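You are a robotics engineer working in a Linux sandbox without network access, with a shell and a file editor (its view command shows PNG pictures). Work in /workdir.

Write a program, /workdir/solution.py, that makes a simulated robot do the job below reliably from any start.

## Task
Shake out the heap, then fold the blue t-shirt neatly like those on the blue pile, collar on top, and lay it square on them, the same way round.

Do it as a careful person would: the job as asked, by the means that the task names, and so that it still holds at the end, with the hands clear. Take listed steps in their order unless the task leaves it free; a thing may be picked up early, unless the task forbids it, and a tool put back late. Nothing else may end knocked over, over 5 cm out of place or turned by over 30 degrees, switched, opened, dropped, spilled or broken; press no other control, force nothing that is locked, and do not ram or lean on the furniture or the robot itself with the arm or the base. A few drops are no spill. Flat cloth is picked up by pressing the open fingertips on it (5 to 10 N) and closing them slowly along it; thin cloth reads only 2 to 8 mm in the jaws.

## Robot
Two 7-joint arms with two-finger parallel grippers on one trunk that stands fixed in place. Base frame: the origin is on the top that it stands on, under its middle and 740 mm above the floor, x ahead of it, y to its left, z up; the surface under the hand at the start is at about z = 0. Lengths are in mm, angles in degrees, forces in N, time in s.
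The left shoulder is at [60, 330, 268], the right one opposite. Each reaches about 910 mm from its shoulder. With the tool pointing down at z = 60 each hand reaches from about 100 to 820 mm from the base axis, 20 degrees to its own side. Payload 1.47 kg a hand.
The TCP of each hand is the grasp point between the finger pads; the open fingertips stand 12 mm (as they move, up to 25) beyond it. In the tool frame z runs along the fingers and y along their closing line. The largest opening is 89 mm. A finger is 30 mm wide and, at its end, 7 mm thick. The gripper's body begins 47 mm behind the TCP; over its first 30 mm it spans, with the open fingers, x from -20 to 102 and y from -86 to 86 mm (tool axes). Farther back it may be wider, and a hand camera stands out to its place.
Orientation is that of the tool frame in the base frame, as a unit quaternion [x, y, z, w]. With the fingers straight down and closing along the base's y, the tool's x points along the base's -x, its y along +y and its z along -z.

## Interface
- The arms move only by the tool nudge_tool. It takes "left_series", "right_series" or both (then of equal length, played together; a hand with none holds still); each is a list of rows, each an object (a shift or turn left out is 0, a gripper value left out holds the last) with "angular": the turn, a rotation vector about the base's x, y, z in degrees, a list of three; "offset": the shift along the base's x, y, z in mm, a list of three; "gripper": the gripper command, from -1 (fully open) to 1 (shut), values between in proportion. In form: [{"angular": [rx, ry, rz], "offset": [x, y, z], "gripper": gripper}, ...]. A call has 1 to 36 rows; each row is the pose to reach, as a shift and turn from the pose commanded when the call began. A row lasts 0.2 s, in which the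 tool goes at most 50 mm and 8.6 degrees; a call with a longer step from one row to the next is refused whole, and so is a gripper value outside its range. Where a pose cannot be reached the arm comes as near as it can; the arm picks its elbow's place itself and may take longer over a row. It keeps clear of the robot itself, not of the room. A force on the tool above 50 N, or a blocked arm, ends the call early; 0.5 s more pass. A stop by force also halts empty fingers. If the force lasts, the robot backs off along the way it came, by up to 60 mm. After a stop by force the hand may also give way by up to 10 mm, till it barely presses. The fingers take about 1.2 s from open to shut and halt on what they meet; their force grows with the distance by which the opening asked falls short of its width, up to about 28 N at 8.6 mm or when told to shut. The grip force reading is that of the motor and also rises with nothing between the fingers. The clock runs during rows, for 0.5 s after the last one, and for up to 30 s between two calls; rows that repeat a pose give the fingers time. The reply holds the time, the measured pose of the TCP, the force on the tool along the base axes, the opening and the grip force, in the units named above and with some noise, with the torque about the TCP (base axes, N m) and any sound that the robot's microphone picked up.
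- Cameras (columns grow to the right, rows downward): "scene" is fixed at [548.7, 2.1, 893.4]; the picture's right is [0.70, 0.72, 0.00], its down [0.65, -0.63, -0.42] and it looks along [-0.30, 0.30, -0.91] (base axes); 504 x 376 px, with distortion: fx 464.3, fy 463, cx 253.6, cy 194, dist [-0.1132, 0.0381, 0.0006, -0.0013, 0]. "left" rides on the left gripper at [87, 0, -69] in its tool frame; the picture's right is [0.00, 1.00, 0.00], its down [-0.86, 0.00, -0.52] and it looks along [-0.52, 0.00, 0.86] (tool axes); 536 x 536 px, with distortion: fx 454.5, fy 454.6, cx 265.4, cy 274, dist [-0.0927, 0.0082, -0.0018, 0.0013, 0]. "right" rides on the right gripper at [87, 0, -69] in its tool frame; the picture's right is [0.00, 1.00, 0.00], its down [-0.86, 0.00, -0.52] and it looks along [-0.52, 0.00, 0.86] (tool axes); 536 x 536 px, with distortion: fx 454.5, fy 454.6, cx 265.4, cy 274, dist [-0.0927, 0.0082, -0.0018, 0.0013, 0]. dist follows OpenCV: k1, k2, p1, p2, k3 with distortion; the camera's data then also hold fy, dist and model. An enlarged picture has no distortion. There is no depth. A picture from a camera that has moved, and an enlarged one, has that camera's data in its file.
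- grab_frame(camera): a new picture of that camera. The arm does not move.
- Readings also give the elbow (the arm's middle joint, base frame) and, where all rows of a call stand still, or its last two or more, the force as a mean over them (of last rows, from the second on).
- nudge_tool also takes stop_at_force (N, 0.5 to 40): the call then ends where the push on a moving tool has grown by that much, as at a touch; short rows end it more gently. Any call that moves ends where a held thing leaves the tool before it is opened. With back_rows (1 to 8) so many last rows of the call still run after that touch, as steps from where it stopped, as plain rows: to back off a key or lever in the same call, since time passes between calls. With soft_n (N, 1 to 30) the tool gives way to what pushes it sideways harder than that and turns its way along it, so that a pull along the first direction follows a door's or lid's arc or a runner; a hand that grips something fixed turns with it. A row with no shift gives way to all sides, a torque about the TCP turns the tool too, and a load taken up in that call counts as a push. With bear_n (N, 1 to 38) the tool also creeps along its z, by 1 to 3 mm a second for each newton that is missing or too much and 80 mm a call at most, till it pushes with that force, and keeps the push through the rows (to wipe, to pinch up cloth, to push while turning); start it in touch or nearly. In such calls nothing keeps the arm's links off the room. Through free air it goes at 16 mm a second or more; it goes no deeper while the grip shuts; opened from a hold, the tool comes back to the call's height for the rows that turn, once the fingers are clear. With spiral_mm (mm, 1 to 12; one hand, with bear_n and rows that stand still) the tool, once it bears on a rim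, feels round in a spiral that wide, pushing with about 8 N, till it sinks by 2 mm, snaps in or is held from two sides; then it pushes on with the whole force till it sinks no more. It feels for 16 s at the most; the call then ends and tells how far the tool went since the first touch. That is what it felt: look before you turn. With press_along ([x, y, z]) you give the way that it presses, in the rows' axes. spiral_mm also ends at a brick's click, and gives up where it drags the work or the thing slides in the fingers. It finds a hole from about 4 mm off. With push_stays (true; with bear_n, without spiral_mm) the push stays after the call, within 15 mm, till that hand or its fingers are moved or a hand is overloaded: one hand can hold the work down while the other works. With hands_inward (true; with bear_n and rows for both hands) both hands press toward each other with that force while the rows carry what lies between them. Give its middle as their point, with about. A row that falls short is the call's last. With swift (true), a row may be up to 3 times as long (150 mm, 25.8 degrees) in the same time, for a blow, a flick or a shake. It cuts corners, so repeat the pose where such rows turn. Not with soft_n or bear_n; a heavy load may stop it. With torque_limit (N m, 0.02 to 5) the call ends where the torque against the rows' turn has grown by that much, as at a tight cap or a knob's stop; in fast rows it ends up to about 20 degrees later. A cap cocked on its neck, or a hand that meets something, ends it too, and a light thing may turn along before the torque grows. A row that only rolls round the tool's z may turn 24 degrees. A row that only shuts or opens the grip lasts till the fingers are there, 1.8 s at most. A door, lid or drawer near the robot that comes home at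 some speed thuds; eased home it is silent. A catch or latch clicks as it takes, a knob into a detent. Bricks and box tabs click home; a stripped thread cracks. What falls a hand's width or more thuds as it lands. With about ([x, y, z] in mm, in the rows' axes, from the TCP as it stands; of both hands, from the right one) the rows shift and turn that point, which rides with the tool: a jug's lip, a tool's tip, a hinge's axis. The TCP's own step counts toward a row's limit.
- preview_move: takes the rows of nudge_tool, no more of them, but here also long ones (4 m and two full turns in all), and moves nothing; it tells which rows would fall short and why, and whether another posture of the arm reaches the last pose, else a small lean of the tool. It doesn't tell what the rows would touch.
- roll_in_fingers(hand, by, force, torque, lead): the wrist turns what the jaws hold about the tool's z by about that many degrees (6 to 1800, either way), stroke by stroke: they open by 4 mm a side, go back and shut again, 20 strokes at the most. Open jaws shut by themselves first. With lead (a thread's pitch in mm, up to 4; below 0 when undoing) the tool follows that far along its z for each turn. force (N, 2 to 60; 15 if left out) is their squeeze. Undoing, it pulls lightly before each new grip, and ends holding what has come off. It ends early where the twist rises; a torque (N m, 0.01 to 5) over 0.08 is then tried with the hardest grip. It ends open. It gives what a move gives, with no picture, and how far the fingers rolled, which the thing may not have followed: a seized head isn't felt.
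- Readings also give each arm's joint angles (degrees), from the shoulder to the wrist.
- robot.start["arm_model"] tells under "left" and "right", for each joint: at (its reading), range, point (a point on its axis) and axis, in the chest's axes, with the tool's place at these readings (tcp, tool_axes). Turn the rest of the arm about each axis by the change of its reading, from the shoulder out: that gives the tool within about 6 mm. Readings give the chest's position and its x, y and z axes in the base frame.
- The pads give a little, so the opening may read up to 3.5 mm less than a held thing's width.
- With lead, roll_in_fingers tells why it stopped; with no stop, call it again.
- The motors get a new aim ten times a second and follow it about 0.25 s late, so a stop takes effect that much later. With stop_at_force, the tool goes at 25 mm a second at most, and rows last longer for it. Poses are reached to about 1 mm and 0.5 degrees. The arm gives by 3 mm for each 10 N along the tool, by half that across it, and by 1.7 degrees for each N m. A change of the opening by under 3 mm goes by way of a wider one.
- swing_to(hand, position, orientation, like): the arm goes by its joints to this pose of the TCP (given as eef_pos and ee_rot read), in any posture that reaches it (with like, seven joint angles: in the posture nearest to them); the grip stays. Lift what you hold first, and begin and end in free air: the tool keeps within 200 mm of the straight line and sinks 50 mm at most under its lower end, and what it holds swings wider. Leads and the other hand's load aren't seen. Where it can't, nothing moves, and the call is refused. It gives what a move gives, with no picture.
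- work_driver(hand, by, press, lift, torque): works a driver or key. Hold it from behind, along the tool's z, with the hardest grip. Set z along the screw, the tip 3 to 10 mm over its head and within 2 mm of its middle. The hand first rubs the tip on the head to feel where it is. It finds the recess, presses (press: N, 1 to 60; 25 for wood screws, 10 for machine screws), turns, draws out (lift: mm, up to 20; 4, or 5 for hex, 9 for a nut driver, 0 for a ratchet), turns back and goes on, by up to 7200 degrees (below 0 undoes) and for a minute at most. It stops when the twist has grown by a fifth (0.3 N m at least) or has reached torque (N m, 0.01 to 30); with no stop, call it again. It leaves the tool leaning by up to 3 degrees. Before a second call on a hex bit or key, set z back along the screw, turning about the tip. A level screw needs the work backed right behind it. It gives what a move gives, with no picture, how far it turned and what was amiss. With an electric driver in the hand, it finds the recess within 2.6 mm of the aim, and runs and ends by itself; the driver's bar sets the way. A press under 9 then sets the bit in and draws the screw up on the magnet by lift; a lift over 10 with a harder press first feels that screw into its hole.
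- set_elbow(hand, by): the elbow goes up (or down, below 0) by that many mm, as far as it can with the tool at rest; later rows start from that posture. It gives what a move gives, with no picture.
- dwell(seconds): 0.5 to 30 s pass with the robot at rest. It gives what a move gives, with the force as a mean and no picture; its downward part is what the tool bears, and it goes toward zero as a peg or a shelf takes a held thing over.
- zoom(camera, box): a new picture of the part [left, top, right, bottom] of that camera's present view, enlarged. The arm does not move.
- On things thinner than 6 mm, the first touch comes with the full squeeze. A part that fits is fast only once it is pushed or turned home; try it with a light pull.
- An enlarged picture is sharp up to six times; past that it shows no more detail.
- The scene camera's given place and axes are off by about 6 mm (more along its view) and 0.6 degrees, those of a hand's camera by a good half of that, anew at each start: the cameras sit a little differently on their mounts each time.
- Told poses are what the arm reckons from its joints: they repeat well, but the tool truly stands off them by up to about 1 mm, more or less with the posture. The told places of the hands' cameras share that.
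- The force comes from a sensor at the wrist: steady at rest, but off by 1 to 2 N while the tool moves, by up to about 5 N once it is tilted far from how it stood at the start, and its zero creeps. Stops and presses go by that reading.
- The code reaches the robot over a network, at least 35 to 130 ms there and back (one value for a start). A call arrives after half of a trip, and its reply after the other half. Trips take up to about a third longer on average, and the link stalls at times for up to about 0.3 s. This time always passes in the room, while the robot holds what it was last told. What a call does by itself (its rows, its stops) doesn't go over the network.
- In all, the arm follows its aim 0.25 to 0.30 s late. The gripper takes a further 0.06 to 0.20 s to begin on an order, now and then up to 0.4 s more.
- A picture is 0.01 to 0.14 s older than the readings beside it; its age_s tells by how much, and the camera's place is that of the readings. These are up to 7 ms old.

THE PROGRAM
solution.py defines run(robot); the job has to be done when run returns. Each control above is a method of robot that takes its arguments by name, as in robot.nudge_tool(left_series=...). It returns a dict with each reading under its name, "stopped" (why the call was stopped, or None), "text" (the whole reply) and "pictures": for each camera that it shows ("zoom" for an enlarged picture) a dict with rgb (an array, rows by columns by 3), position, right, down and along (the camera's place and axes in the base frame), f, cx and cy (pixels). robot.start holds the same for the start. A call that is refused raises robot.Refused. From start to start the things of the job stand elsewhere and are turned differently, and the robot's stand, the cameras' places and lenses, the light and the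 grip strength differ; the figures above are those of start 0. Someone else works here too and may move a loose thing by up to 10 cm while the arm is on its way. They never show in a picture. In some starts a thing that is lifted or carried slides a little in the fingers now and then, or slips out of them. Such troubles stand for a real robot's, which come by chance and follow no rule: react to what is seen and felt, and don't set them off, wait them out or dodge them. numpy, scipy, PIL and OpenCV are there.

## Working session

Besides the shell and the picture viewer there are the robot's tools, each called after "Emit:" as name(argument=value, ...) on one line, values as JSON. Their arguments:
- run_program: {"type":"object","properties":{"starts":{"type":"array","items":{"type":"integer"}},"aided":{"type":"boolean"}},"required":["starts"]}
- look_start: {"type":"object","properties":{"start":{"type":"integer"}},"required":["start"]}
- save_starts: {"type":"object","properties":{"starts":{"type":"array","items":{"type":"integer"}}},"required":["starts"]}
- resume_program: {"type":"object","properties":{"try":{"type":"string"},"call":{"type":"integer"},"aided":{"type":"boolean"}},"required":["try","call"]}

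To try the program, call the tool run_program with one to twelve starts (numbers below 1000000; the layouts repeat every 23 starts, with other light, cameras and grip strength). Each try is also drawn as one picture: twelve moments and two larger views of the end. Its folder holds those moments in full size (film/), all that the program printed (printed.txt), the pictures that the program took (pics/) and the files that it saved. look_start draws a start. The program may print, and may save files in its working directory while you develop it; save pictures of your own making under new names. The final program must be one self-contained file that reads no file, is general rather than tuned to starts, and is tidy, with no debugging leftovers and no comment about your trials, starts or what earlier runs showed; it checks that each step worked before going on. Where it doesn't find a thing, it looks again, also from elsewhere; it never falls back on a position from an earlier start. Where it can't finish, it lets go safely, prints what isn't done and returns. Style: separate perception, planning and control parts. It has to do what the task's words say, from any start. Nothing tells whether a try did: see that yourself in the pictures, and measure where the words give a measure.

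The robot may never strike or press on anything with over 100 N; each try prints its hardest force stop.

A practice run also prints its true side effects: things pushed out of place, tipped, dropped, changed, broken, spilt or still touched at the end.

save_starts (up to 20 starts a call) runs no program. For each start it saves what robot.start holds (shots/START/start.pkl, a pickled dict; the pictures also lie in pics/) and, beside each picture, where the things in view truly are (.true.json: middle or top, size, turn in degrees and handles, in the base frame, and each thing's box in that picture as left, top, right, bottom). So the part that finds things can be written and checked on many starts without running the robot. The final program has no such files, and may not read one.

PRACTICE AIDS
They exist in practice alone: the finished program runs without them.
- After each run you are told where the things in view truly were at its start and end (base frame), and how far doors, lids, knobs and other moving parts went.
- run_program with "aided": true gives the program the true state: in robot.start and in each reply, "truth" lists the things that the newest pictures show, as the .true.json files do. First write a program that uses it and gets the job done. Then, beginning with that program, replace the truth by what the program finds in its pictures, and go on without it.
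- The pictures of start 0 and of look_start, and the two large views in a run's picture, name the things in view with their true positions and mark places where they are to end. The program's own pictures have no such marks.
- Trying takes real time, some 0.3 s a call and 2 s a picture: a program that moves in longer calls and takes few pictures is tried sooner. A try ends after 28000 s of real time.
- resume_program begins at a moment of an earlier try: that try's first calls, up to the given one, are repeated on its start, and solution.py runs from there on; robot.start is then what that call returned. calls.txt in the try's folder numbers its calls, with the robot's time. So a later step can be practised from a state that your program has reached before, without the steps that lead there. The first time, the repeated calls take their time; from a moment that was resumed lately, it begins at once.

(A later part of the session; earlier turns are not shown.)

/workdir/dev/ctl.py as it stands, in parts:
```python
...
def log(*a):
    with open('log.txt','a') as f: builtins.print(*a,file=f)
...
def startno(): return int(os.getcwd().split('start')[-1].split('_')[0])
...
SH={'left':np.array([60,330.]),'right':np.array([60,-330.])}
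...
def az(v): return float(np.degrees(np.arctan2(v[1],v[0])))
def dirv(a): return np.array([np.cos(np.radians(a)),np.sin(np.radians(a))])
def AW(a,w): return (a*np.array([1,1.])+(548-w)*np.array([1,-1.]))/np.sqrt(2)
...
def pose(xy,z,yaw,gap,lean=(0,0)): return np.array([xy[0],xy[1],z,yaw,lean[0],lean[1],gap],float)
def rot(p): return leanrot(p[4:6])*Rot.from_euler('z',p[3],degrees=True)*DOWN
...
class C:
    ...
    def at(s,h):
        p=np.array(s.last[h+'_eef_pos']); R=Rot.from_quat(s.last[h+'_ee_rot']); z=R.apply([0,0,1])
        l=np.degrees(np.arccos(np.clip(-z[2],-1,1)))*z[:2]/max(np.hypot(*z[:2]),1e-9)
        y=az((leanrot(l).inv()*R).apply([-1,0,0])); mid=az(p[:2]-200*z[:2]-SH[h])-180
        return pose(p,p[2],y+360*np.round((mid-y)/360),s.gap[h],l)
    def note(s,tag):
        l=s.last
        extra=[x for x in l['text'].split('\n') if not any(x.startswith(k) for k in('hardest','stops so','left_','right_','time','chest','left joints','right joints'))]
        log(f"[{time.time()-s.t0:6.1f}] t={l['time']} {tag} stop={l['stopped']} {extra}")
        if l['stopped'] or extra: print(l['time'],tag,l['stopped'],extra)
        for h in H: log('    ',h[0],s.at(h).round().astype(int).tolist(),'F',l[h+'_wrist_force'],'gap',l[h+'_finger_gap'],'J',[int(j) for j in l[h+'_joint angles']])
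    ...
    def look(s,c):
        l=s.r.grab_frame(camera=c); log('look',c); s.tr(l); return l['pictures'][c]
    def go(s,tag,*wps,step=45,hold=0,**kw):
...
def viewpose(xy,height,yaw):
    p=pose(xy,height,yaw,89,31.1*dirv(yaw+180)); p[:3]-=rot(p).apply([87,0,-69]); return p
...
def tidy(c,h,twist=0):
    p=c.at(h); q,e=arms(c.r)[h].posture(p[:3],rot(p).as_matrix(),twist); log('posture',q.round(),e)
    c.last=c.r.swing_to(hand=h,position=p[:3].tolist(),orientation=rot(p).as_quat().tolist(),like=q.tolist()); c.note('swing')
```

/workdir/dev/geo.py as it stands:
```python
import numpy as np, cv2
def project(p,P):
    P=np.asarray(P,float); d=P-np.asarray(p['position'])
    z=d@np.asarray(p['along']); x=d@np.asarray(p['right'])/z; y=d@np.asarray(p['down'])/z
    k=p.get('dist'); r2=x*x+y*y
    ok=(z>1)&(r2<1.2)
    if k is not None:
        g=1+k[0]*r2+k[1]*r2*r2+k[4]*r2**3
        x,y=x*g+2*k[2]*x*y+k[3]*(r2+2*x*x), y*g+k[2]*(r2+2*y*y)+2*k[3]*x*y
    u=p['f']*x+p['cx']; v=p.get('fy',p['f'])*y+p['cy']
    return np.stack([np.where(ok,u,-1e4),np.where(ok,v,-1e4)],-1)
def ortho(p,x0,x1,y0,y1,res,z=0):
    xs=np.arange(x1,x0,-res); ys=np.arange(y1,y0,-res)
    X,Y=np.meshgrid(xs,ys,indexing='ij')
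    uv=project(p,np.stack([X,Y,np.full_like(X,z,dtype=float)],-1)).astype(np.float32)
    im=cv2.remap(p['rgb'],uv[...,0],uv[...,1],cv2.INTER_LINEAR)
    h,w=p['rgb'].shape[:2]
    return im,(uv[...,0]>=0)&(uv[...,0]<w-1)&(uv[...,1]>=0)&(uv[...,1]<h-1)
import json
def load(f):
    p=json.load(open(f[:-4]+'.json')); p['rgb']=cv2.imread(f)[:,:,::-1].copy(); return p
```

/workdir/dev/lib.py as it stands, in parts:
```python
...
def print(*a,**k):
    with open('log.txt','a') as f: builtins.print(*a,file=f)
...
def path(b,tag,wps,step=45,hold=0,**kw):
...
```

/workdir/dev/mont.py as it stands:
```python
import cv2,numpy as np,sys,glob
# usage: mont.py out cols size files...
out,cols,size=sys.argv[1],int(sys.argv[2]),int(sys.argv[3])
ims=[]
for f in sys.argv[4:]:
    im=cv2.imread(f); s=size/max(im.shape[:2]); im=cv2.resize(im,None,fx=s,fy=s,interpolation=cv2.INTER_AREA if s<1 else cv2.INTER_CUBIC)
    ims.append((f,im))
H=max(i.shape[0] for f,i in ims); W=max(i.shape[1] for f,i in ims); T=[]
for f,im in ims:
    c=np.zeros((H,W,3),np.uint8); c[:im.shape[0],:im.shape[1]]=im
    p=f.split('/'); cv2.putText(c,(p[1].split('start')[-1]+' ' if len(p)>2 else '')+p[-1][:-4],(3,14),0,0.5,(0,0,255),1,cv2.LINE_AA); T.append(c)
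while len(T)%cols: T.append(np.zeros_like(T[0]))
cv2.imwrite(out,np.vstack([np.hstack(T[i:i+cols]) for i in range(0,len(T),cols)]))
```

View /workdir/view/a.png

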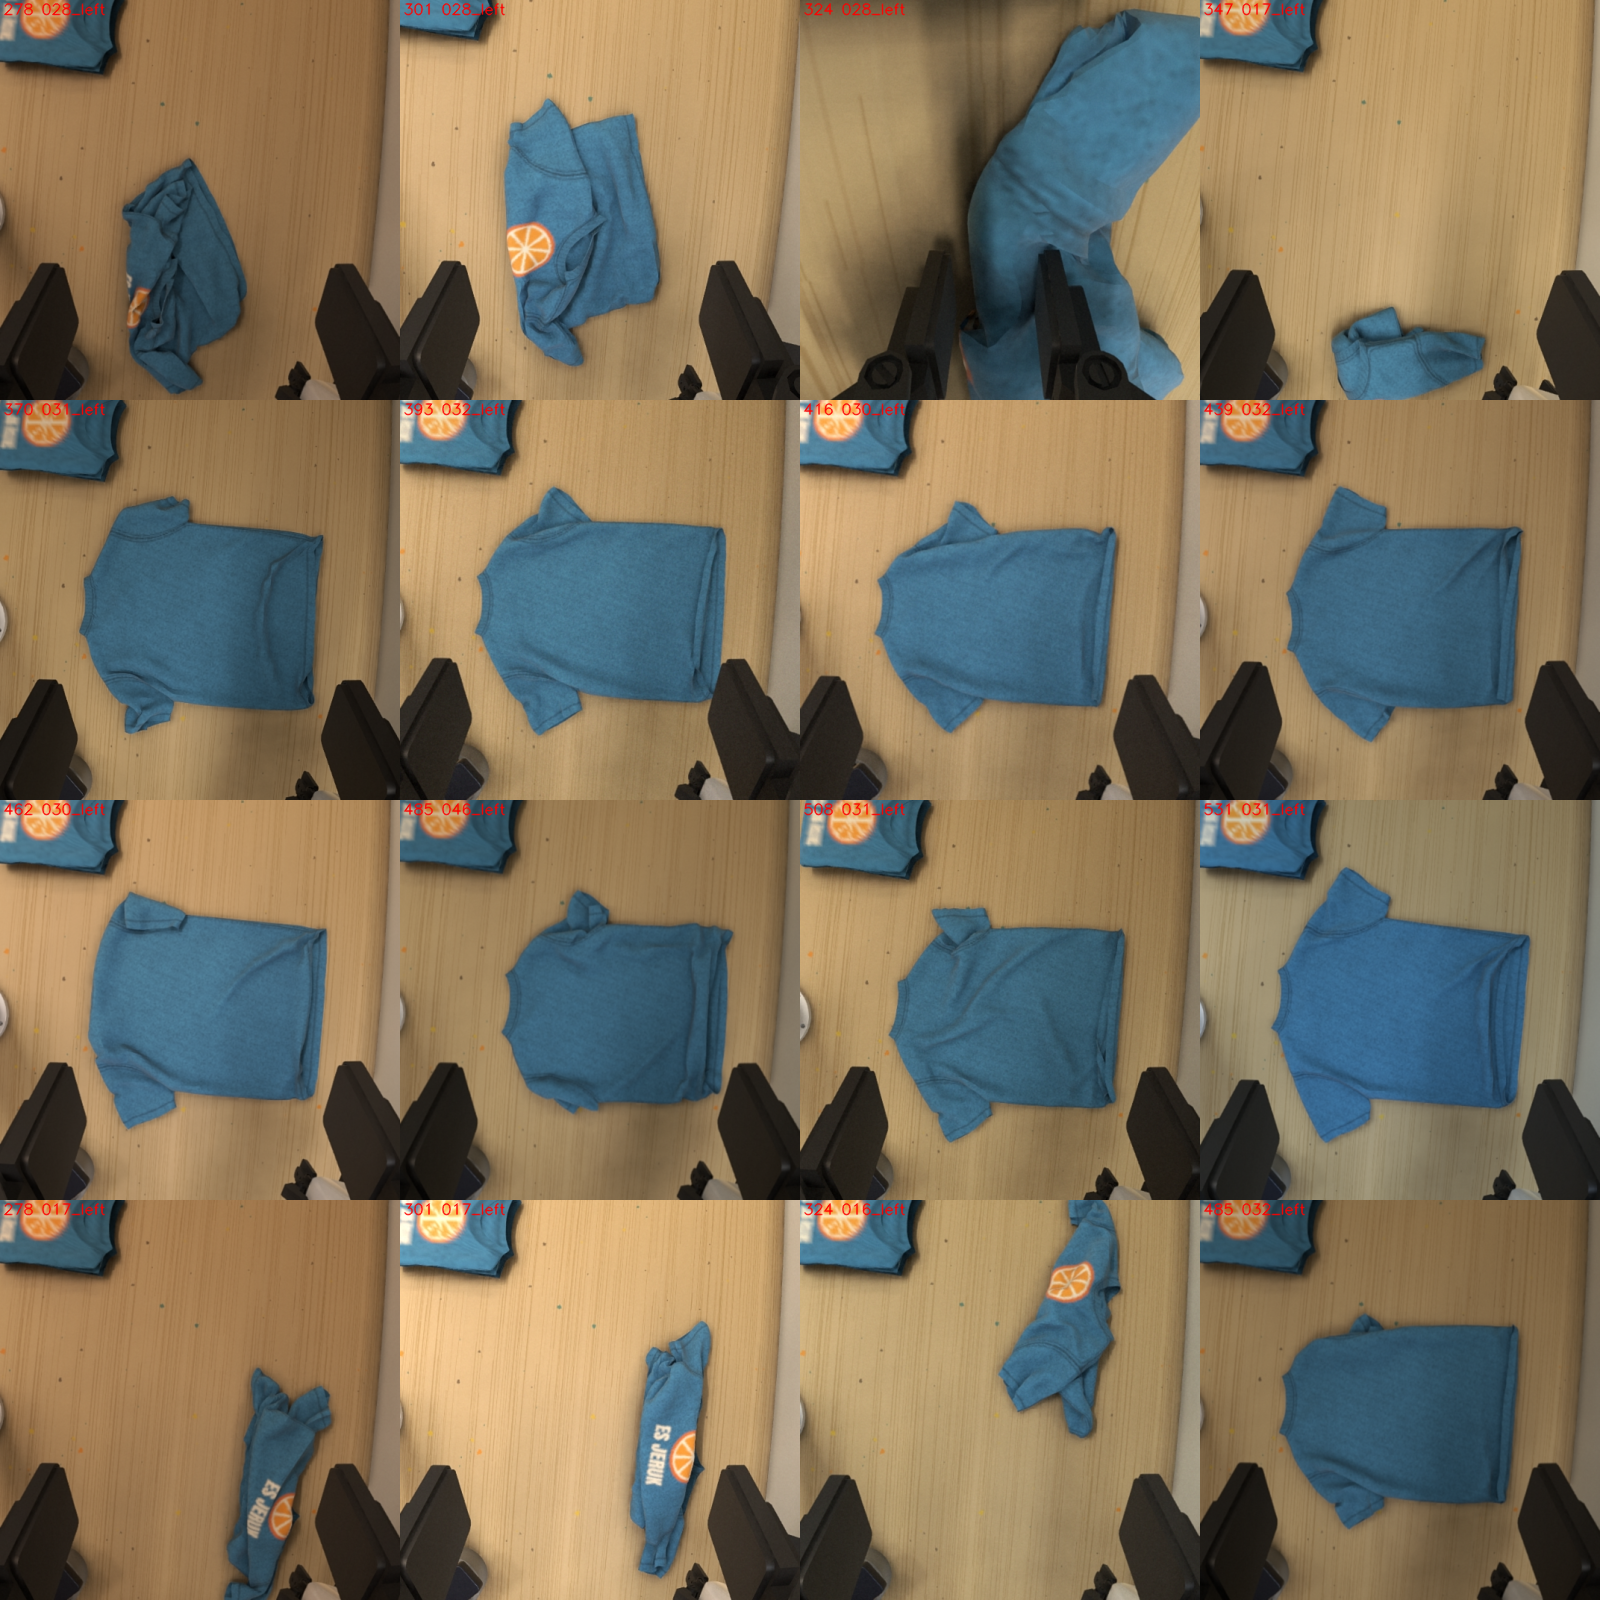

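```bash
cd /workdir; grep -h -A2 -E " lay " runs/019_start531/log.txt | cut -c1-150; python3 - <<'E'
import pickle,numpy as np
for i in range(23):
    s=pickle.load(open(f'shots/{i}/start.pkl','rb'))
    print(i,*[(np.round(s[h+'_eef_pos']).astype(int).tolist(),np.round(s[h+'_joint angles']).astype(int).tolist()) for h in('left','right')],np.round(s['pictures']['scene']['position']).astype(int),np.round(s['chest position']))
E
grep -h -m3 -A0 "" runs/019_start370/pics/000_left.json | head -c 300; python3 -c "
import json
for s in (370,393,416): print(json.load(open(f'runs/019_start{s}/pics/000_left.json'))['position'],json.load(open(f'runs/019_start{s}/pics/000_scene.json'))['position'])"
```

```text
[ 276.1] t=26.8 lay stop=None []
     l [684, 123, 35, -228, 0, 0, 0] F [-1.3, -1.8, -0.2] gap 2.1 J [6, 51, 17, 75, -16, 55, -20]
     r [345, -216, 35, -227, 0, 0, 0] F [1.1, 1.6, 0.6] gap 3.7 J [50, -6, -30, 162, -8, 24, 74]
--
[ 430.1] t=52.1 lay stop=None []
     l [623, 39, 35, -135, 0, 0, 0] F [0.0, 0.0, 0.6] gap 3.2 J [24, 45, 3, 84, -2, 51, 73]
     r [428, -156, 36, -134, 0, 0, 0] F [-0.3, 0.8, 1.4] gap 3.2 J [60, 11, -33, 141, 14, 28, -30]
0 ([324, 423, 368], [-39, -39, 13, 127, 8, 92, 151]) ([462, 12, 327], [30, 10, 11, 88, -2, 82, -138]) [549   2 893] [  0.   0. 268.]
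1 ([423, 382, 321], [-59, -30, 39, 123, 19, 82, 154]) ([462, 0, 347], [29, 9, 12, 87, -2, 84, -139]) [519 115 891] [ -0.  -0. 268.]
2 ([388, 510, 306], [-59, -23, 25, 124, 10, 77, 142]) ([392, 15, 372], [41, 1, 6, 92, 0, 87, -134]) [526 385 928] [  0.  -0. 268.]
3 ([386, -66, 304], [48, 7, 3, 96, 0, 77, -129]) ([418, -476, 371], [-60, -20, 30, 111, 10, 87, 148]) [ 497 -390  900] [  0.   0. 268.]
4 ([384, 471, 371], [-57, -27, 24, 116, 11, 88, 145]) ([386, 67, 331], [46, 7, 4, 92, -1, 82, -129]) [668 286 866] [  0.   0. 268.]
5 ([392, 507, 352], [-44, -20, 13, 116, 4, 84, 148]) ([388, 55, 337], [44, 5, 6, 93, 0, 82, -130]) [169 168 908] [ -0.  -0. 268.]
6 ([356, 357, 334], [62, -55, -40, 128, -32, 98, -148]) ([462, 31, 343], [36, 13, 7, 82, -2, 85, -137]) [497 258 871] [ -0.   0. 268.]
7 ([399, 422, 281], [-48, -28, 27, 132, 13, 74, 152]) ([463, -4, 361], [30, 9, 10, 85, -2, 87, -140]) [457 195 904] [  0.   0. 268.]
8 ([348, 305, 374], [34, -38, -19, 124, -11, 93, -161]) ([531, -16, 285], [12, 20, 28, 85, -9, 78, -140]) [578 110 909] [  0.  -0. 268.]
9 ([357, 400, 338], [-49, -38, 25, 129, 15, 87, 150]) ([386, 70, 366], [47, 8, 4, 84, -1, 88, -129]) [388 151 911] [ -0.   0. 268.]
10 ([341, 313, 366], [52, -46, -29, 126, -20, 96, -151]) ([463, 5, 367], [31, 10, 10, 82, -2, 88, -139]) [553   3 857] [  0.  -0. 268.]
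11 ([394, 506, 293], [-67, -24, 33, 126, 13, 75, 140]) ([462, 23, 326], [32, 12, 10, 87, -2, 82, -137]) [688 202 873] [ -0.  -0. 268.]
12 ([436, 431, 295], [-62, -23, 39, 123, 15, 76, 152]) ([463, 7, 267], [29, 10, 12, 99, -2, 72, -138]) [484  90 901] [  0.  -0. 268.]
13 ([456, 455, 300], [-73, -20, 48, 118, 15, 76, 149]) ([463, -9, 313], [27, 7, 12, 94, -2, 78, -140]) [520 247 922] [  0.  -0. 268.]
14 ([412, 495, 328], [-51, -19, 22, 118, 7, 80, 148]) ([463, -2, 364], [30, 9, 10, 84, -2, 87, -140]) [627 157 920] [  0.  -0. 268.]
15 ([370, 428, 346], [-51, -34, 24, 125, 13, 86, 148]) ([389, 39, 312], [42, 3, 6, 100, 0, 77, -132]) [284 118 898] [  0.   0. 268.]
16 ([403, 512, 334], [-62, -20, 28, 117, 10, 81, 143]) ([463, 12, 315], [32, 10, 10, 91, -2, 80, -139]) [623 257 929] [ -0.  -0. 268.]
17 ([371, 523, 319], [-62, -25, 24, 124, 10, 79, 138]) ([388, 57, 315], [45, 6, 5, 96, 0, 78, -130]) [681 324 906] [ -0.   0. 268.]
18 ([408, 446, 282], [-54, -25, 30, 129, 13, 74, 150]) ([390, 34, 335], [42, 2, 6, 96, 0, 81, -132]) [420 189 890] [ -0.   0. 268.]
19 ([401, 500, 272], [-57, -21, 27, 128, 10, 71, 145]) ([389, 46, 357], [45, 4, 4, 90, 0, 85, -131]) [436 243 937] [  0.   0. 268.]
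20 ([386, 512, 283], [-43, -21, 12, 128, 4, 72, 147]) ([462, 25, 337], [33, 12, 10, 84, -2, 84, -137]) [309 127 929] [ -0.  -0. 268.]
21 ([410, 491, 313], [-47, -19, 19, 121, 6, 77, 149]) ([389, 42, 309], [46, 3, 3, 100, 0, 77, -131]) [639 148 867] [ -0.  -0. 268.]
22 ([327, 455, 377], [-52, -37, 18, 123, 10, 92, 142]) ([390, 37, 322], [42, 3, 7, 98, 0, 79, -132]) [634 302 884] [  0.  -0. 268.]
{"position": [340.7, 438.9, 353.7], "right": [0.0001, 1.0, 0.001], "down": [0.8567, -0.0006, 0.5157], "along": [0.5157, 0.0008, -0.8567], "f": 454.5, "cx": 265.4, "cy": 274.0, "fy": 454.6, "dist": [-0.0927, 0.0082, -0.0018, 0.0013, 0], "model": "radial", "age_s": 0.09}
[340.7, 438.9, 353.7] [660.6, 298.5, 849.8]
[352.6, 493.6, 442.9] [311.1, 90.1, 919.8]
[342.3, 474.4, 344.7] [695.4, 189.9, 866.4]
```

```bash
cd /workdir; grep -A2 -E "pinch|lift" runs/019_start347/log.txt | head -8 | cut -c1-140; python3 - <<'E'
s=open('dev/ctl.py').read()
s=s.replace("mid=az(p[:2]-200*z[:2]-SH[h])-180","mid=az(p[:2]-200*z[:2]-SH[h])-180+s.last[h+'_joint angles'][6]*(1 if h=='left' else -1)")
s=s.replace("if l['stopped'] or extra: print(l['time'],tag,l['stopped'],extra)","if (l['stopped'] or extra) and tag!='stretch': print(l['time'],tag,str(extra)[:130])")
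open('dev/ctl.py','w').write(s)
E
cat > solution.py <<'E'
import sys; sys.path.insert(0,'/workdir/dev')
from ctl import *
def run(robot):
    c=C(robot); o={h:c.at(h) for h in H}; a={h:az(o[h][:2]-SH[h]) for h in H}
    xy={h:SH[h]+dirv(a[h])*min(np.linalg.norm(o[h][:2]-SH[h]),470) for h in H}
    c.go('up',{h:pose(xy[h],470,a[h]-180,0) for h in H})
    for k in('left','right','scene'): c.look(k)
    c.go('top',{h:viewpose(xy[h]+dirv(a[h])*40,620,a[h]-180)*[1,1,1,1,1,1,0] for h in H})
    for k in('left','right','scene'): c.look(k)
    if startno()%23==2:
        c.go('pre',{'left':pose(AW(470,300),150,-135,34),'right':pose(AW(190,300),150,-135,34)})
        for w in (140,500):
          for lean in (0,10,20):
            for d in (200,180,165,150,135,120,100):
                g={'left':pose(AW(330+d/2,w),30,-135,34,-dirv(45)*lean),'right':pose(AW(330-d/2,w),30,-135,34,dirv(45)*lean)}
                r=robot.preview_move(**{h+'_series':[{'offset':(g[h][:3]-c.at(h)[:3]).tolist(),'angular':(rot(g[h])*rot(c.at(h)).inv()).as_rotvec(degrees=True).tolist()}] for h in H})
                log(w,lean,d,{k:v for k,v in r.items() if k not in('pictures','truth')})
E
```

```text
[  86.3] t=11.7 pinch stop=None []
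     l [550, 343, 29, -187, 0, 0, 0] F [-0.5, -1.5, 6.2] gap 1.9 J [-18, 23, 16, 124, -10, 33, 0]
     r [534, 120, 28, -186, 0, 0, 0] F [-1.0, 0.2, 6.1] gap 4.3 J [51, 50, -11, 77, 11, 53, 43]
[ 156.6] t=15.0 lift stop=stopped in row 13 (left hand): the held thing left the tool; the commanded pose is now the measured one ['stopped 
     l [509, 233, 418, -219, 1, 0, 0] F [-0.7, -0.4, 0.4] gap 0.5 J [-12, -1, 24, 87, 0, 93, -27]
     r [308, -34, 418, -219, 0, 0, 0] F [-0.6, -1.3, 4.2] gap 4.3 J [64, -16, -11, 101, -3, 93, 91]
```

Emit:
run_program(starts=[2300,2301,2302,2303,2304,2305,2306,2308,2309,2310,2317,2319])

```text
start 2300: the program ran to its end; ended at 9 s after 9 calls; force stops 0; side effects: none; picture: runs/020_start2300/film.png
truly, at the start (base frame, mm): blue t-shirt middle [545.0, 201.0, 36.0], its own corners (two of the hem, then the upper outer ends) [[483.0, 250.0, 2.0], [546.0, 214.0, 2.0], [526.0, 99.0, 1.0], [553.0, 300.0, 1.0]], the middle of its top edge [603.0, 140.0, 5.0], 19% lying open; folded blue t-shirt middle [306.0, 450.0, 31.0], turned -130.0 degrees; folded blue t-shirt middle [320.0, 446.0, 10.0], turned -133.0 degrees
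truly, at the end (base frame, mm): blue t-shirt middle [545.0, 201.0, 36.0], its own corners (two of the hem, then the upper outer ends) [[483.0, 250.0, 2.0], [546.0, 214.0, 2.0], [526.0, 99.0, 1.0], [553.0, 300.0, 1.0]], the middle of its top edge [603.0, 140.0, 5.0], 19% lying open

start 2301: the program ran to its end; ended at 6 s after 8 calls; force stops 0; side effects: none; picture: runs/020_start2301/film.png
truly, at the start (base frame, mm): blue t-shirt middle [487.0, 148.0, 36.0], its own corners (two of the hem, then the upper outer ends) [[427.0, 199.0, 2.0], [489.0, 161.0, 2.0], [464.0, 47.0, 1.0], [498.0, 247.0, 1.0]], the middle of its top edge [542.0, 86.0, 5.0], 19% lying open; folded blue t-shirt middle [359.0, 472.0, 31.0], turned -127.0 degrees; folded blue t-shirt middle [374.0, 471.0, 10.0], turned -130.0 degrees
truly, at the end (base frame, mm): blue t-shirt middle [487.0, 148.0, 36.0], its own corners (two of the hem, then the upper outer ends) [[427.0, 199.0, 2.0], [489.0, 161.0, 2.0], [464.0, 47.0, 1.0], [498.0, 247.0, 1.0]], the middle of its top edge [542.0, 86.0, 5.0], 19% lying open

start 2302: the program ran to its end; ended at 12 s after 51 calls; force stops 0; side effects: none; picture: runs/020_start2302/film.png
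truly, at the start (base frame, mm): blue t-shirt middle [531.0, 228.0, 36.0], its own corners (two of the hem, then the upper outer ends) [[475.0, 283.0, 2.0], [534.0, 240.0, 2.0], [501.0, 129.0, 1.0], [550.0, 325.0, 1.0]], the middle of its top edge [582.0, 161.0, 5.0], 19% lying open; folded blue t-shirt middle [404.0, 491.0, 31.0], turned -135.0 degrees; folded blue t-shirt middle [413.0, 486.0, 10.0], turned -137.0 degrees
truly, at the end (base frame, mm): blue t-shirt middle [531.0, 228.0, 36.0], its own corners (two of the hem, then the upper outer ends) [[475.0, 283.0, 2.0], [534.0, 240.0, 2.0], [501.0, 129.0, 1.0], [550.0, 325.0, 1.0]], the middle of its top edge [582.0, 161.0, 5.0], 19% lying open; folded blue t-shirt middle [404.0, 491.0, 31.0], turned -135.0 degrees; folded blue t-shirt middle [413.0, 486.0, 10.0], turned -137.0 degrees

start 2303: the program ran to its end; ended at 6 s after 8 calls; force stops 0; side effects: none; picture: runs/020_start2303/film.png
truly, at the start (base frame, mm): blue t-shirt middle [367.0, -374.0, 36.0], its own corners (two of the hem, then the upper outer ends) [[416.0, -312.0, 2.0], [380.0, -376.0, 2.0], [265.0, -356.0, 1.0], [466.0, -382.0, 1.0]], the middle of its top edge [307.0, -432.0, 5.0], 20% lying open
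truly, at the end (base frame, mm): blue t-shirt middle [367.0, -374.0, 36.0], its own corners (two of the hem, then the upper outer ends) [[416.0, -312.0, 2.0], [380.0, -376.0, 2.0], [265.0, -356.0, 1.0], [466.0, -382.0, 1.0]], the middle of its top edge [307.0, -432.0, 5.0], 20% lying open

start 2304: the program ran to its end; ended at 6 s after 8 calls; force stops 0; side effects: none; picture: runs/020_start2304/film.png
truly, at the start (base frame, mm): blue t-shirt middle [592.0, 284.0, 36.0], its own corners (two of the hem, then the upper outer ends) [[526.0, 328.0, 2.0], [592.0, 297.0, 2.0], [580.0, 181.0, 1.0], [592.0, 384.0, 1.0]], the middle of its top edge [654.0, 229.0, 5.0], 20% lying open; folded blue t-shirt middle [416.0, 526.0, 31.0], turned -128.0 degrees; folded blue t-shirt middle [431.0, 524.0, 10.0], turned -131.0 degrees
truly, at the end (base frame, mm): blue t-shirt middle [592.0, 284.0, 36.0], its own corners (two of the hem, then the upper outer ends) [[526.0, 328.0, 2.0], [592.0, 297.0, 2.0], [580.0, 181.0, 1.0], [592.0, 384.0, 1.0]], the middle of its top edge [654.0, 229.0, 5.0], 20% lying open

start 2305: the program ran to its end; ended at 6 s after 8 calls; force stops 0; side effects: none; picture: runs/020_start2305/film.png
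truly, at the start (base frame, mm): blue t-shirt middle [413.0, 454.0, 36.0], its own corners (two of the hem, then the upper outer ends) [[335.0, 468.0, 2.0], [408.0, 466.0, 2.0], [444.0, 355.0, 1.0], [373.0, 545.0, 1.0]], the middle of its top edge [492.0, 427.0, 5.0], 20% lying open; folded blue t-shirt middle [114.0, 545.0, 31.0], turned -79.0 degrees; folded blue t-shirt middle [125.0, 557.0, 10.0], turned -82.0 degrees
truly, at the end (base frame, mm): blue t-shirt middle [413.0, 454.0, 36.0], its own corners (two of the hem, then the upper outer ends) [[335.0, 468.0, 2.0], [408.0, 466.0, 2.0], [444.0, 355.0, 1.0], [373.0, 545.0, 1.0]], the middle of its top edge [492.0, 427.0, 5.0], 20% lying open

start 2306: the program ran to its end; ended at 7 s after 8 calls; force stops 0; side effects: none; picture: runs/020_start2306/film.png
truly, at the start (base frame, mm): blue t-shirt middle [457.0, 147.0, 36.0], its own corners (two of the hem, then the upper outer ends) [[404.0, 206.0, 2.0], [461.0, 160.0, 2.0], [421.0, 50.0, 1.0], [482.0, 244.0, 1.0]], the middle of its top edge [503.0, 78.0, 5.0], 19% lying open; folded blue t-shirt middle [359.0, 484.0, 31.0], turned -138.0 degrees; folded blue t-shirt middle [367.0, 478.0, 10.0], turned -140.0 degrees
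truly, at the end (base frame, mm): blue t-shirt middle [457.0, 147.0, 36.0], its own corners (two of the hem, then the upper outer ends) [[404.0, 206.0, 2.0], [461.0, 160.0, 2.0], [421.0, 50.0, 1.0], [482.0, 244.0, 1.0]], the middle of its top edge [503.0, 78.0, 5.0], 19% lying open

start 2308: the program ran to its end; ended at 9 s after 9 calls; force stops 0; side effects: none; picture: runs/020_start2308/film.png
truly, at the start (base frame, mm): blue t-shirt middle [472.0, 147.0, 36.0], its own corners (two of the hem, then the upper outer ends) [[415.0, 202.0, 2.0], [475.0, 160.0, 2.0], [444.0, 47.0, 1.0], [489.0, 245.0, 1.0]], the middle of its top edge [524.0, 82.0, 5.0], 20% lying open; folded blue t-shirt middle [289.0, 431.0, 31.0], turned -135.0 degrees; folded blue t-shirt middle [298.0, 426.0, 10.0], turned -137.0 degrees
truly, at the end (base frame, mm): blue t-shirt middle [472.0, 147.0, 36.0], its own corners (two of the hem, then the upper outer ends) [[415.0, 202.0, 2.0], [475.0, 160.0, 2.0], [444.0, 47.0, 1.0], [489.0, 245.0, 1.0]], the middle of its top edge [524.0, 82.0, 5.0], 20% lying open

start 2309: the program ran to its end; ended at 7 s after 8 calls; force stops 0; side effects: none; picture: runs/020_start2309/film.png
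truly, at the start (base frame, mm): blue t-shirt middle [601.0, 273.0, 36.0], its own corners (two of the hem, then the upper outer ends) [[550.0, 333.0, 2.0], [605.0, 286.0, 2.0], [562.0, 177.0, 1.0], [628.0, 369.0, 1.0]], the middle of its top edge [646.0, 203.0, 5.0], 19% lying open; folded blue t-shirt middle [369.0, 480.0, 31.0], turned -142.0 degrees; folded blue t-shirt middle [373.0, 470.0, 10.0], turned -145.0 degrees
truly, at the end (base frame, mm): blue t-shirt middle [601.0, 273.0, 36.0], its own corners (two of the hem, then the upper outer ends) [[550.0, 333.0, 2.0], [605.0, 286.0, 2.0], [562.0, 177.0, 1.0], [628.0, 369.0, 1.0]], the middle of its top edge [646.0, 203.0, 5.0], 19% lying open

start 2310: the program ran to its end; ended at 8 s after 9 calls; force stops 0; side effects: none; picture: runs/020_start2310/film.png
truly, at the start (base frame, mm): blue t-shirt middle [466.0, 138.0, 36.0], its own corners (two of the hem, then the upper outer ends) [[434.0, 210.0, 2.0], [473.0, 149.0, 2.0], [401.0, 57.0, 1.0], [519.0, 222.0, 1.0]], the middle of its top edge [489.0, 57.0, 5.0], 19% lying open; folded blue t-shirt middle [356.0, 461.0, 31.0], turned -134.0 degrees; folded blue t-shirt middle [366.0, 456.0, 10.0], turned -137.0 degrees
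truly, at the end (base frame, mm): blue t-shirt middle [466.0, 138.0, 36.0], its own corners (two of the hem, then the upper outer ends) [[434.0, 210.0, 2.0], [473.0, 149.0, 2.0], [401.0, 57.0, 1.0], [519.0, 222.0, 1.0]], the middle of its top edge [489.0, 57.0, 5.0], 19% lying open

start 2317: the program ran to its end; ended at 7 s after 8 calls; force stops 0; side effects: none; picture: runs/020_start2317/film.png
truly, at the start (base frame, mm): blue t-shirt middle [652.0, 343.0, 36.0], its own corners (two of the hem, then the upper outer ends) [[621.0, 416.0, 2.0], [659.0, 354.0, 2.0], [586.0, 263.0, 1.0], [707.0, 427.0, 1.0]], the middle of its top edge [673.0, 263.0, 5.0], 20% lying open; folded blue t-shirt middle [497.0, 608.0, 31.0], turned -150.0 degrees; folded blue t-shirt middle [504.0, 601.0, 10.0], turned -152.0 degrees
truly, at the end (base frame, mm): blue t-shirt middle [652.0, 343.0, 36.0], its own corners (two of the hem, then the upper outer ends) [[621.0, 416.0, 2.0], [659.0, 354.0, 2.0], [586.0, 263.0, 1.0], [707.0, 427.0, 1.0]], the middle of its top edge [673.0, 263.0, 5.0], 20% lying open

start 2319: the program ran to its end; ended at 7 s after 8 calls; force stops 0; side effects: none; picture: runs/020_start2319/film.png
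truly, at the start (base frame, mm): blue t-shirt middle [615.0, 284.0, 36.0], its own corners (two of the hem, then the upper outer ends) [[577.0, 353.0, 2.0], [621.0, 295.0, 2.0], [557.0, 198.0, 1.0], [661.0, 372.0, 1.0]], the middle of its top edge [644.0, 205.0, 5.0], 20% lying open; folded blue t-shirt middle [487.0, 592.0, 31.0], turned -131.0 degrees; folded blue t-shirt middle [500.0, 588.0, 10.0], turned -134.0 degrees
truly, at the end (base frame, mm): blue t-shirt middle [615.0, 284.0, 36.0], its own corners (two of the hem, then the upper outer ends) [[577.0, 353.0, 2.0], [621.0, 295.0, 2.0], [557.0, 198.0, 1.0], [661.0, 372.0, 1.0]], the middle of its top edge [644.0, 205.0, 5.0], 20% lying open
```

```bash
cd /workdir; ls runs/020_start2303/pics/*.png; tail -42 runs/020_start2302/log.txt | cut -c1-200 | awk 'NR%1==0' | cut -c1-150; python3 dev/mont.py view/a.png 6 320 runs/020_start2303/pics/00[1-9]*.png runs/020_start2305/pics/00[1-9]*.png runs/020_start2300/pics/00[1-9]*.png runs/020_start2317/pics/00[1-9]*.png
```

```text
runs/020_start2303/pics/000_left.png
runs/020_start2303/pics/000_right.png
runs/020_start2303/pics/000_scene.png
runs/020_start2303/pics/002_left.png
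runs/020_start2303/pics/003_right.png
runs/020_start2303/pics/004_scene.png
runs/020_start2303/pics/006_left.png
runs/020_start2303/pics/007_right.png
runs/020_start2303/pics/008_scene.png
140 0 200 {'stopped': None, 'text': 'every row is in reach', 'every row is in reach': ''}
140 0 180 {'stopped': None, 'text': 'every row is in reach', 'every row is in reach': ''}
140 0 165 {'stopped': None, 'text': 'every row is in reach', 'every row is in reach': ''}
140 0 150 {'stopped': None, 'text': 'every row is in reach', 'every row is in reach': ''}
140 0 135 {'stopped': None, 'text': 'every row is in reach', 'every row is in reach': ''}
140 0 120 {'stopped': None, 'text': 'every row is in reach', 'every row is in reach': ''}
140 0 100 {'stopped': None, 'text': 'every row is in reach', 'every row is in reach': ''}
140 10 200 {'stopped': None, 'text': 'every row is in reach', 'every row is in reach': ''}
140 10 180 {'stopped': None, 'text': 'every row is in reach', 'every row is in reach': ''}
140 10 165 {'stopped': None, 'text': 'every row is in reach', 'every row is in reach': ''}
140 10 150 {'stopped': None, 'text': 'every row is in reach', 'every row is in reach': ''}
140 10 135 {'stopped': None, 'text': 'every row is in reach', 'every row is in reach': ''}
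140 10 120 {'stopped': None, 'text': 'every row is in reach', 'every row is in reach': ''}
140 10 100 {'stopped': None, 'text': 'every row is in reach', 'every row is in reach': ''}
140 20 200 {'stopped': None, 'text': 'every row is in reach', 'every row is in reach': ''}
140 20 180 {'stopped': None, 'text': 'every row is in reach', 'every row is in reach': ''}
140 20 165 {'stopped': None, 'text': 'every row is in reach', 'every row is in reach': ''}
140 20 150 {'stopped': None, 'text': 'every row is in reach', 'every row is in reach': ''}
140 20 135 {'stopped': None, 'text': 'every row is in reach', 'every row is in reach': ''}
140 20 120 {'stopped': None, 'text': 'every row is in reach', 'every row is in reach': ''}
140 20 100 {'stopped': None, 'text': 'every row is in reach', 'every row is in reach': ''}
500 0 200 {'stopped': None, 'text': 'every row is in reach', 'every row is in reach': ''}
500 0 180 {'stopped': None, 'text': 'every row is in reach', 'every row is in reach': ''}
500 0 165 {'stopped': None, 'text': 'every row is in reach', 'every row is in reach': ''}
500 0 150 {'stopped': None, 'text': 'every row is in reach', 'every row is in reach': ''}
500 0 135 {'stopped': None, 'text': 'every row is in reach', 'every row is in reach': ''}
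500 0 120 {'stopped': None, 'text': 'every row is in reach', 'every row is in reach': ''}
500 0 100 {'stopped': None, 'text': 'every row is in reach', 'every row is in reach': ''}
500 10 200 {'stopped': None, 'text': 'every row is in reach', 'every row is in reach': ''}
500 10 180 {'stopped': None, 'text': 'every row is in reach', 'every row is in reach': ''}
500 10 165 {'stopped': None, 'text': 'every row is in reach', 'every row is in reach': ''}
500 10 150 {'stopped': None, 'text': 'every row is in reach', 'every row is in reach': ''}
500 10 135 {'stopped': None, 'text': 'every row is in reach', 'every row is in reach': ''}
500 10 120 {'stopped': None, 'text': 'every row is in reach', 'every row is in reach': ''}
500 10 100 {'stopped': None, 'text': 'every row is in reach', 'every row is in reach': ''}
500 20 200 {'stopped': None, 'text': 'every row is in reach', 'every row is in reach': ''}
500 20 180 {'stopped': None, 'text': 'every row is in reach', 'every row is in reach': ''}
500 20 165 {'stopped': None, 'text': 'every row is in reach', 'every row is in reach': ''}
500 20 150 {'stopped': None, 'text': 'every row is in reach', 'every row is in reach': ''}
500 20 135 {'stopped': None, 'text': 'every row is in reach', 'every row is in reach': ''}
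500 20 120 {'stopped': None, 'text': 'every row is in reach', 'every row is in reach': ''}
500 20 100 {'stopped': None, 'text': 'every row is in reach', 'every row is in reach': ''}
```

View /workdir/view/a.png

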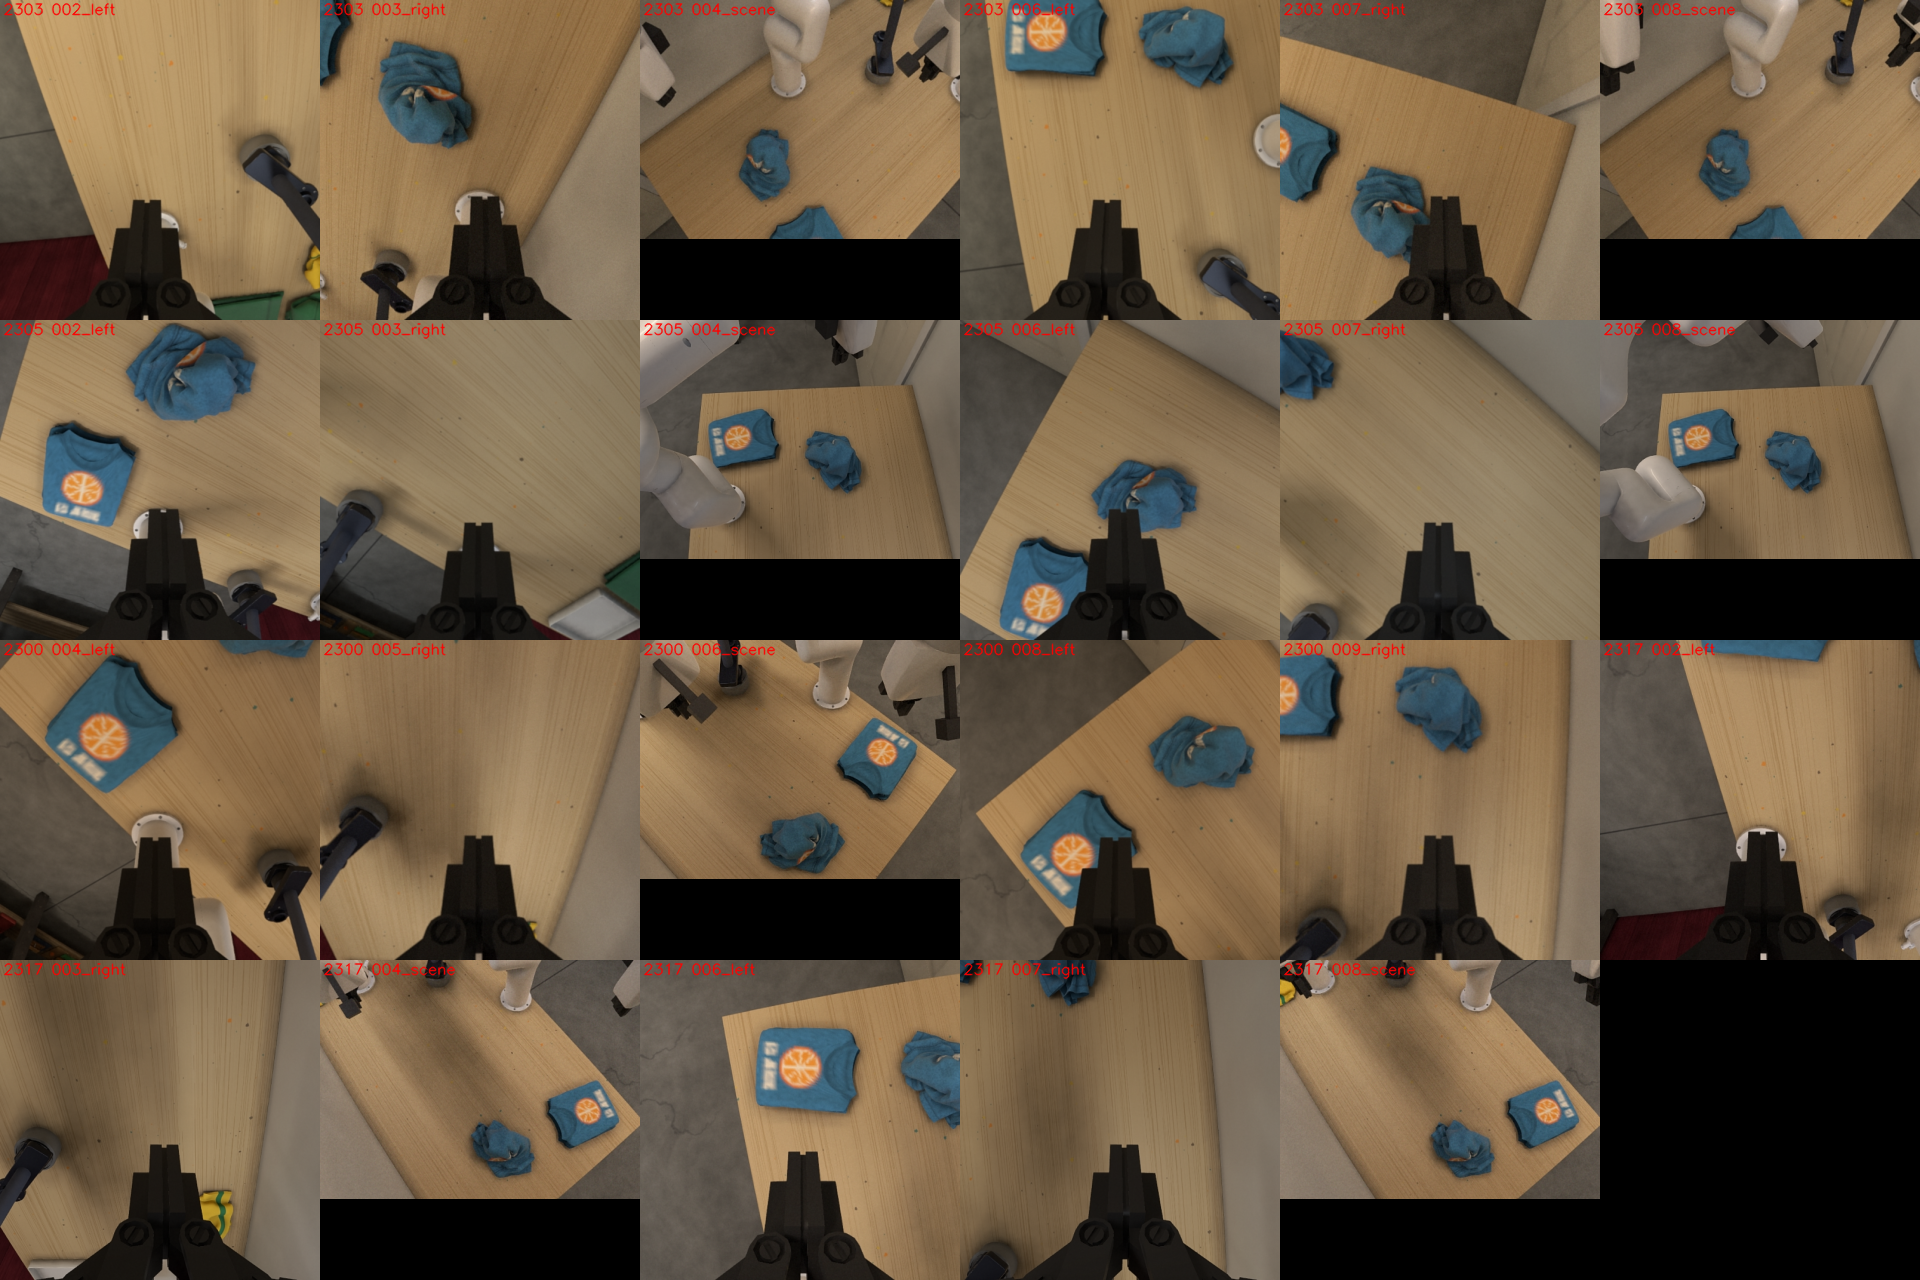

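```bash
cd /workdir; python3 - <<'E'
import sys,glob; sys.path.insert(0,'dev')
from geo import *
T=[]
for s in (2303,2305,2317,2304):
  for f in sorted(glob.glob(f'runs/020_start{s}/pics/*.png')):
    if 'scene' in f and '000' not in f: continue
    im=cv2.GaussianBlur(cv2.imread(f).astype(np.float32),(0,0),1.5)+4
    k=np.log(im[...,2]/im[...,0]); m=np.median(k[(k>.3)&(k<1)]) if (k>.3).any() else 0
    v=cv2.applyColorMap(np.clip((k+.1)*255/1.0,0,255).astype(np.uint8),cv2.COLORMAP_TURBO)
    v=cv2.resize(v,(260,260)); cv2.putText(v,f'{m:.2f}',(3,15),0,.5,(255,255,255),1); T.append(v)
cv2.imwrite('view/a.png',np.vstack([np.hstack(T[i:i+7]) for i in range(0,28,7)]))
E
```

```text
(no output)
```

View /workdir/view/a.png

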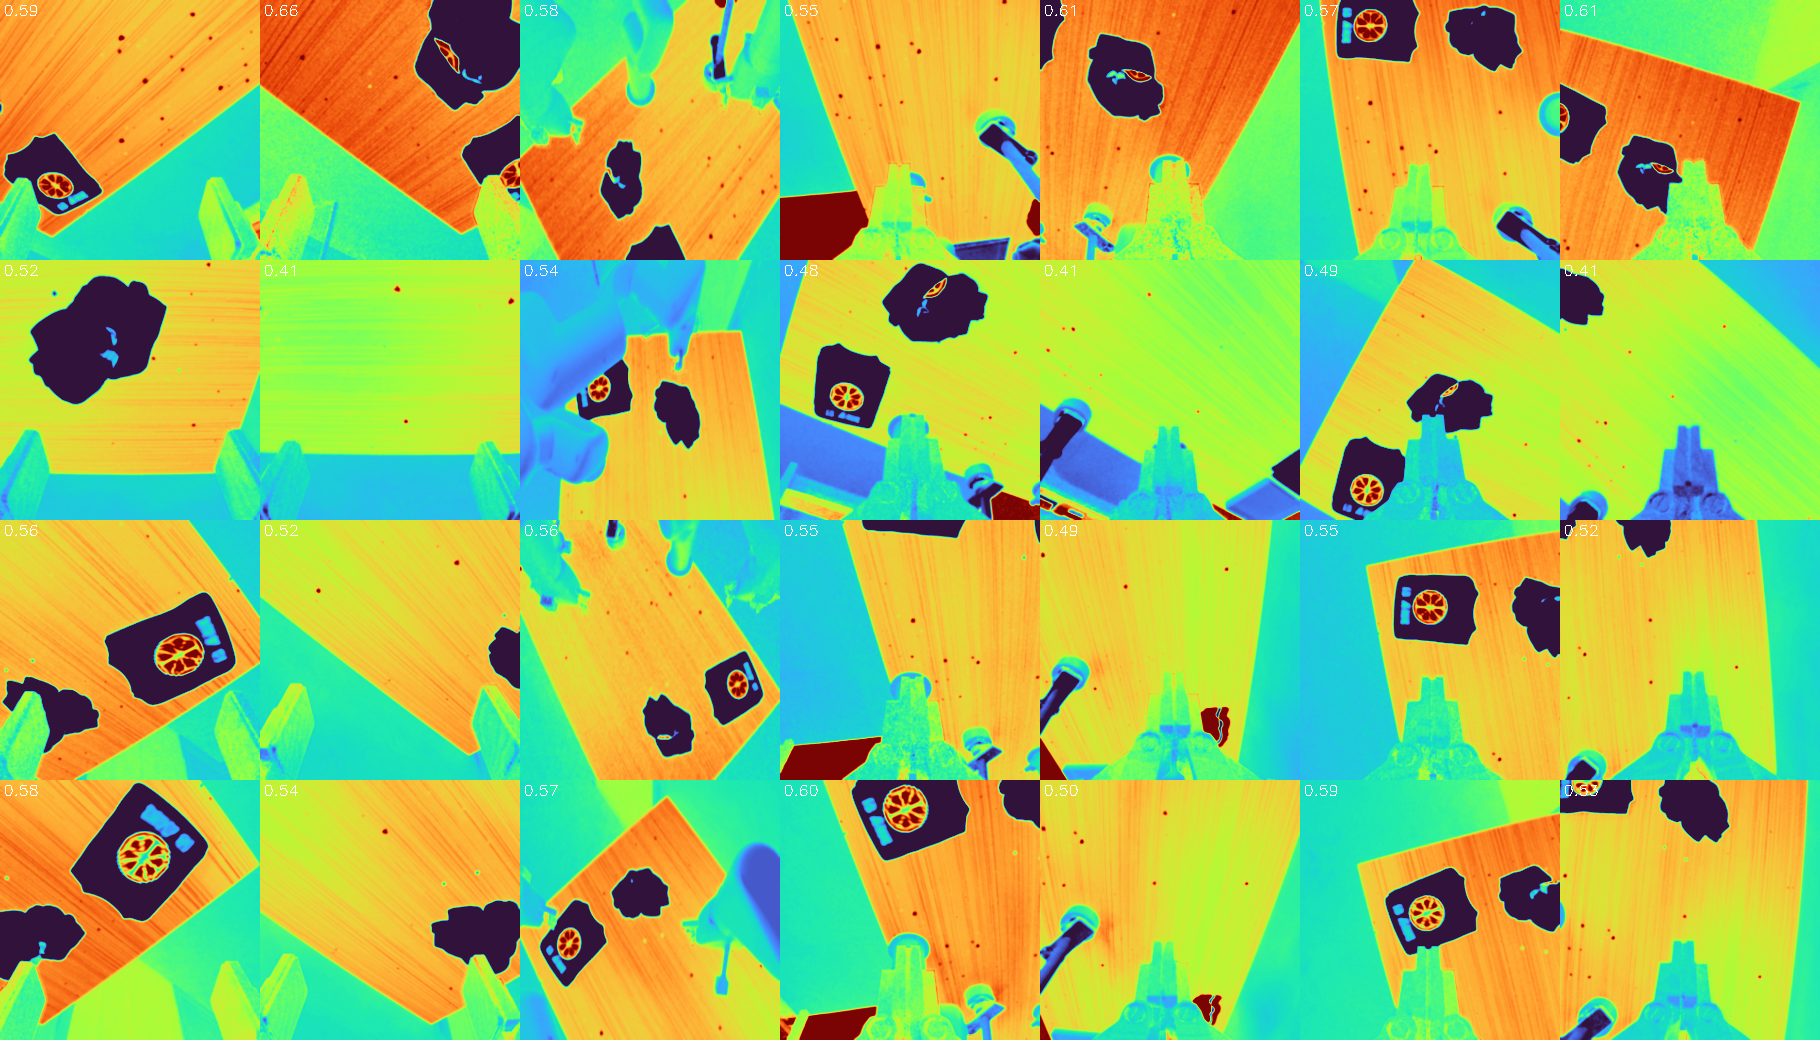

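```bash
cd /workdir; cat > solution.py <<'E'
import sys; sys.path.insert(0,'/workdir/dev')
from ctl import *
def run(robot):
    c=C(robot)
    def test(name,yl,yr,w,lean,gap=34,th=45):
        u=dirv(th); m=AW(330,w)
        c.go('pre',{'left':pose(m+u*140,200,yl,gap,-u*lean),'right':pose(m-u*140,200,yr,gap,u*lean)})
        tidy(c,'left'); tidy(c,'right')
        c.go('in',{'left':pose(m+u*20,200,yl,gap,-u*lean),'right':pose(m-u*20,200,yr,gap,u*lean)},step=7)
        print(name,w,lean,round(np.linalg.norm((c.at('left')-c.at('right'))[:3])),c.last['left_wrist_force'],c.last['text'].split('\n')[-1][-70:])
        c.go('out',{'left':pose(m+u*140,200,yl,gap,-u*lean),'right':pose(m-u*140,200,yr,gap,u*lean)})
    if startno()==2:
        for w in (220,480):
            for lean in (0,12): test('same',-135,-135,w,lean)
    else:
        test('out',-90,-270,350,0,th=90); test('side',-225,-225,350,0); test('diag',-90,0,350,0)
E
sed -i "s/ and tag!='stretch': print/ and tag not in('stretch','in'): print/" dev/ctl.py
```

```text
(no output)
```

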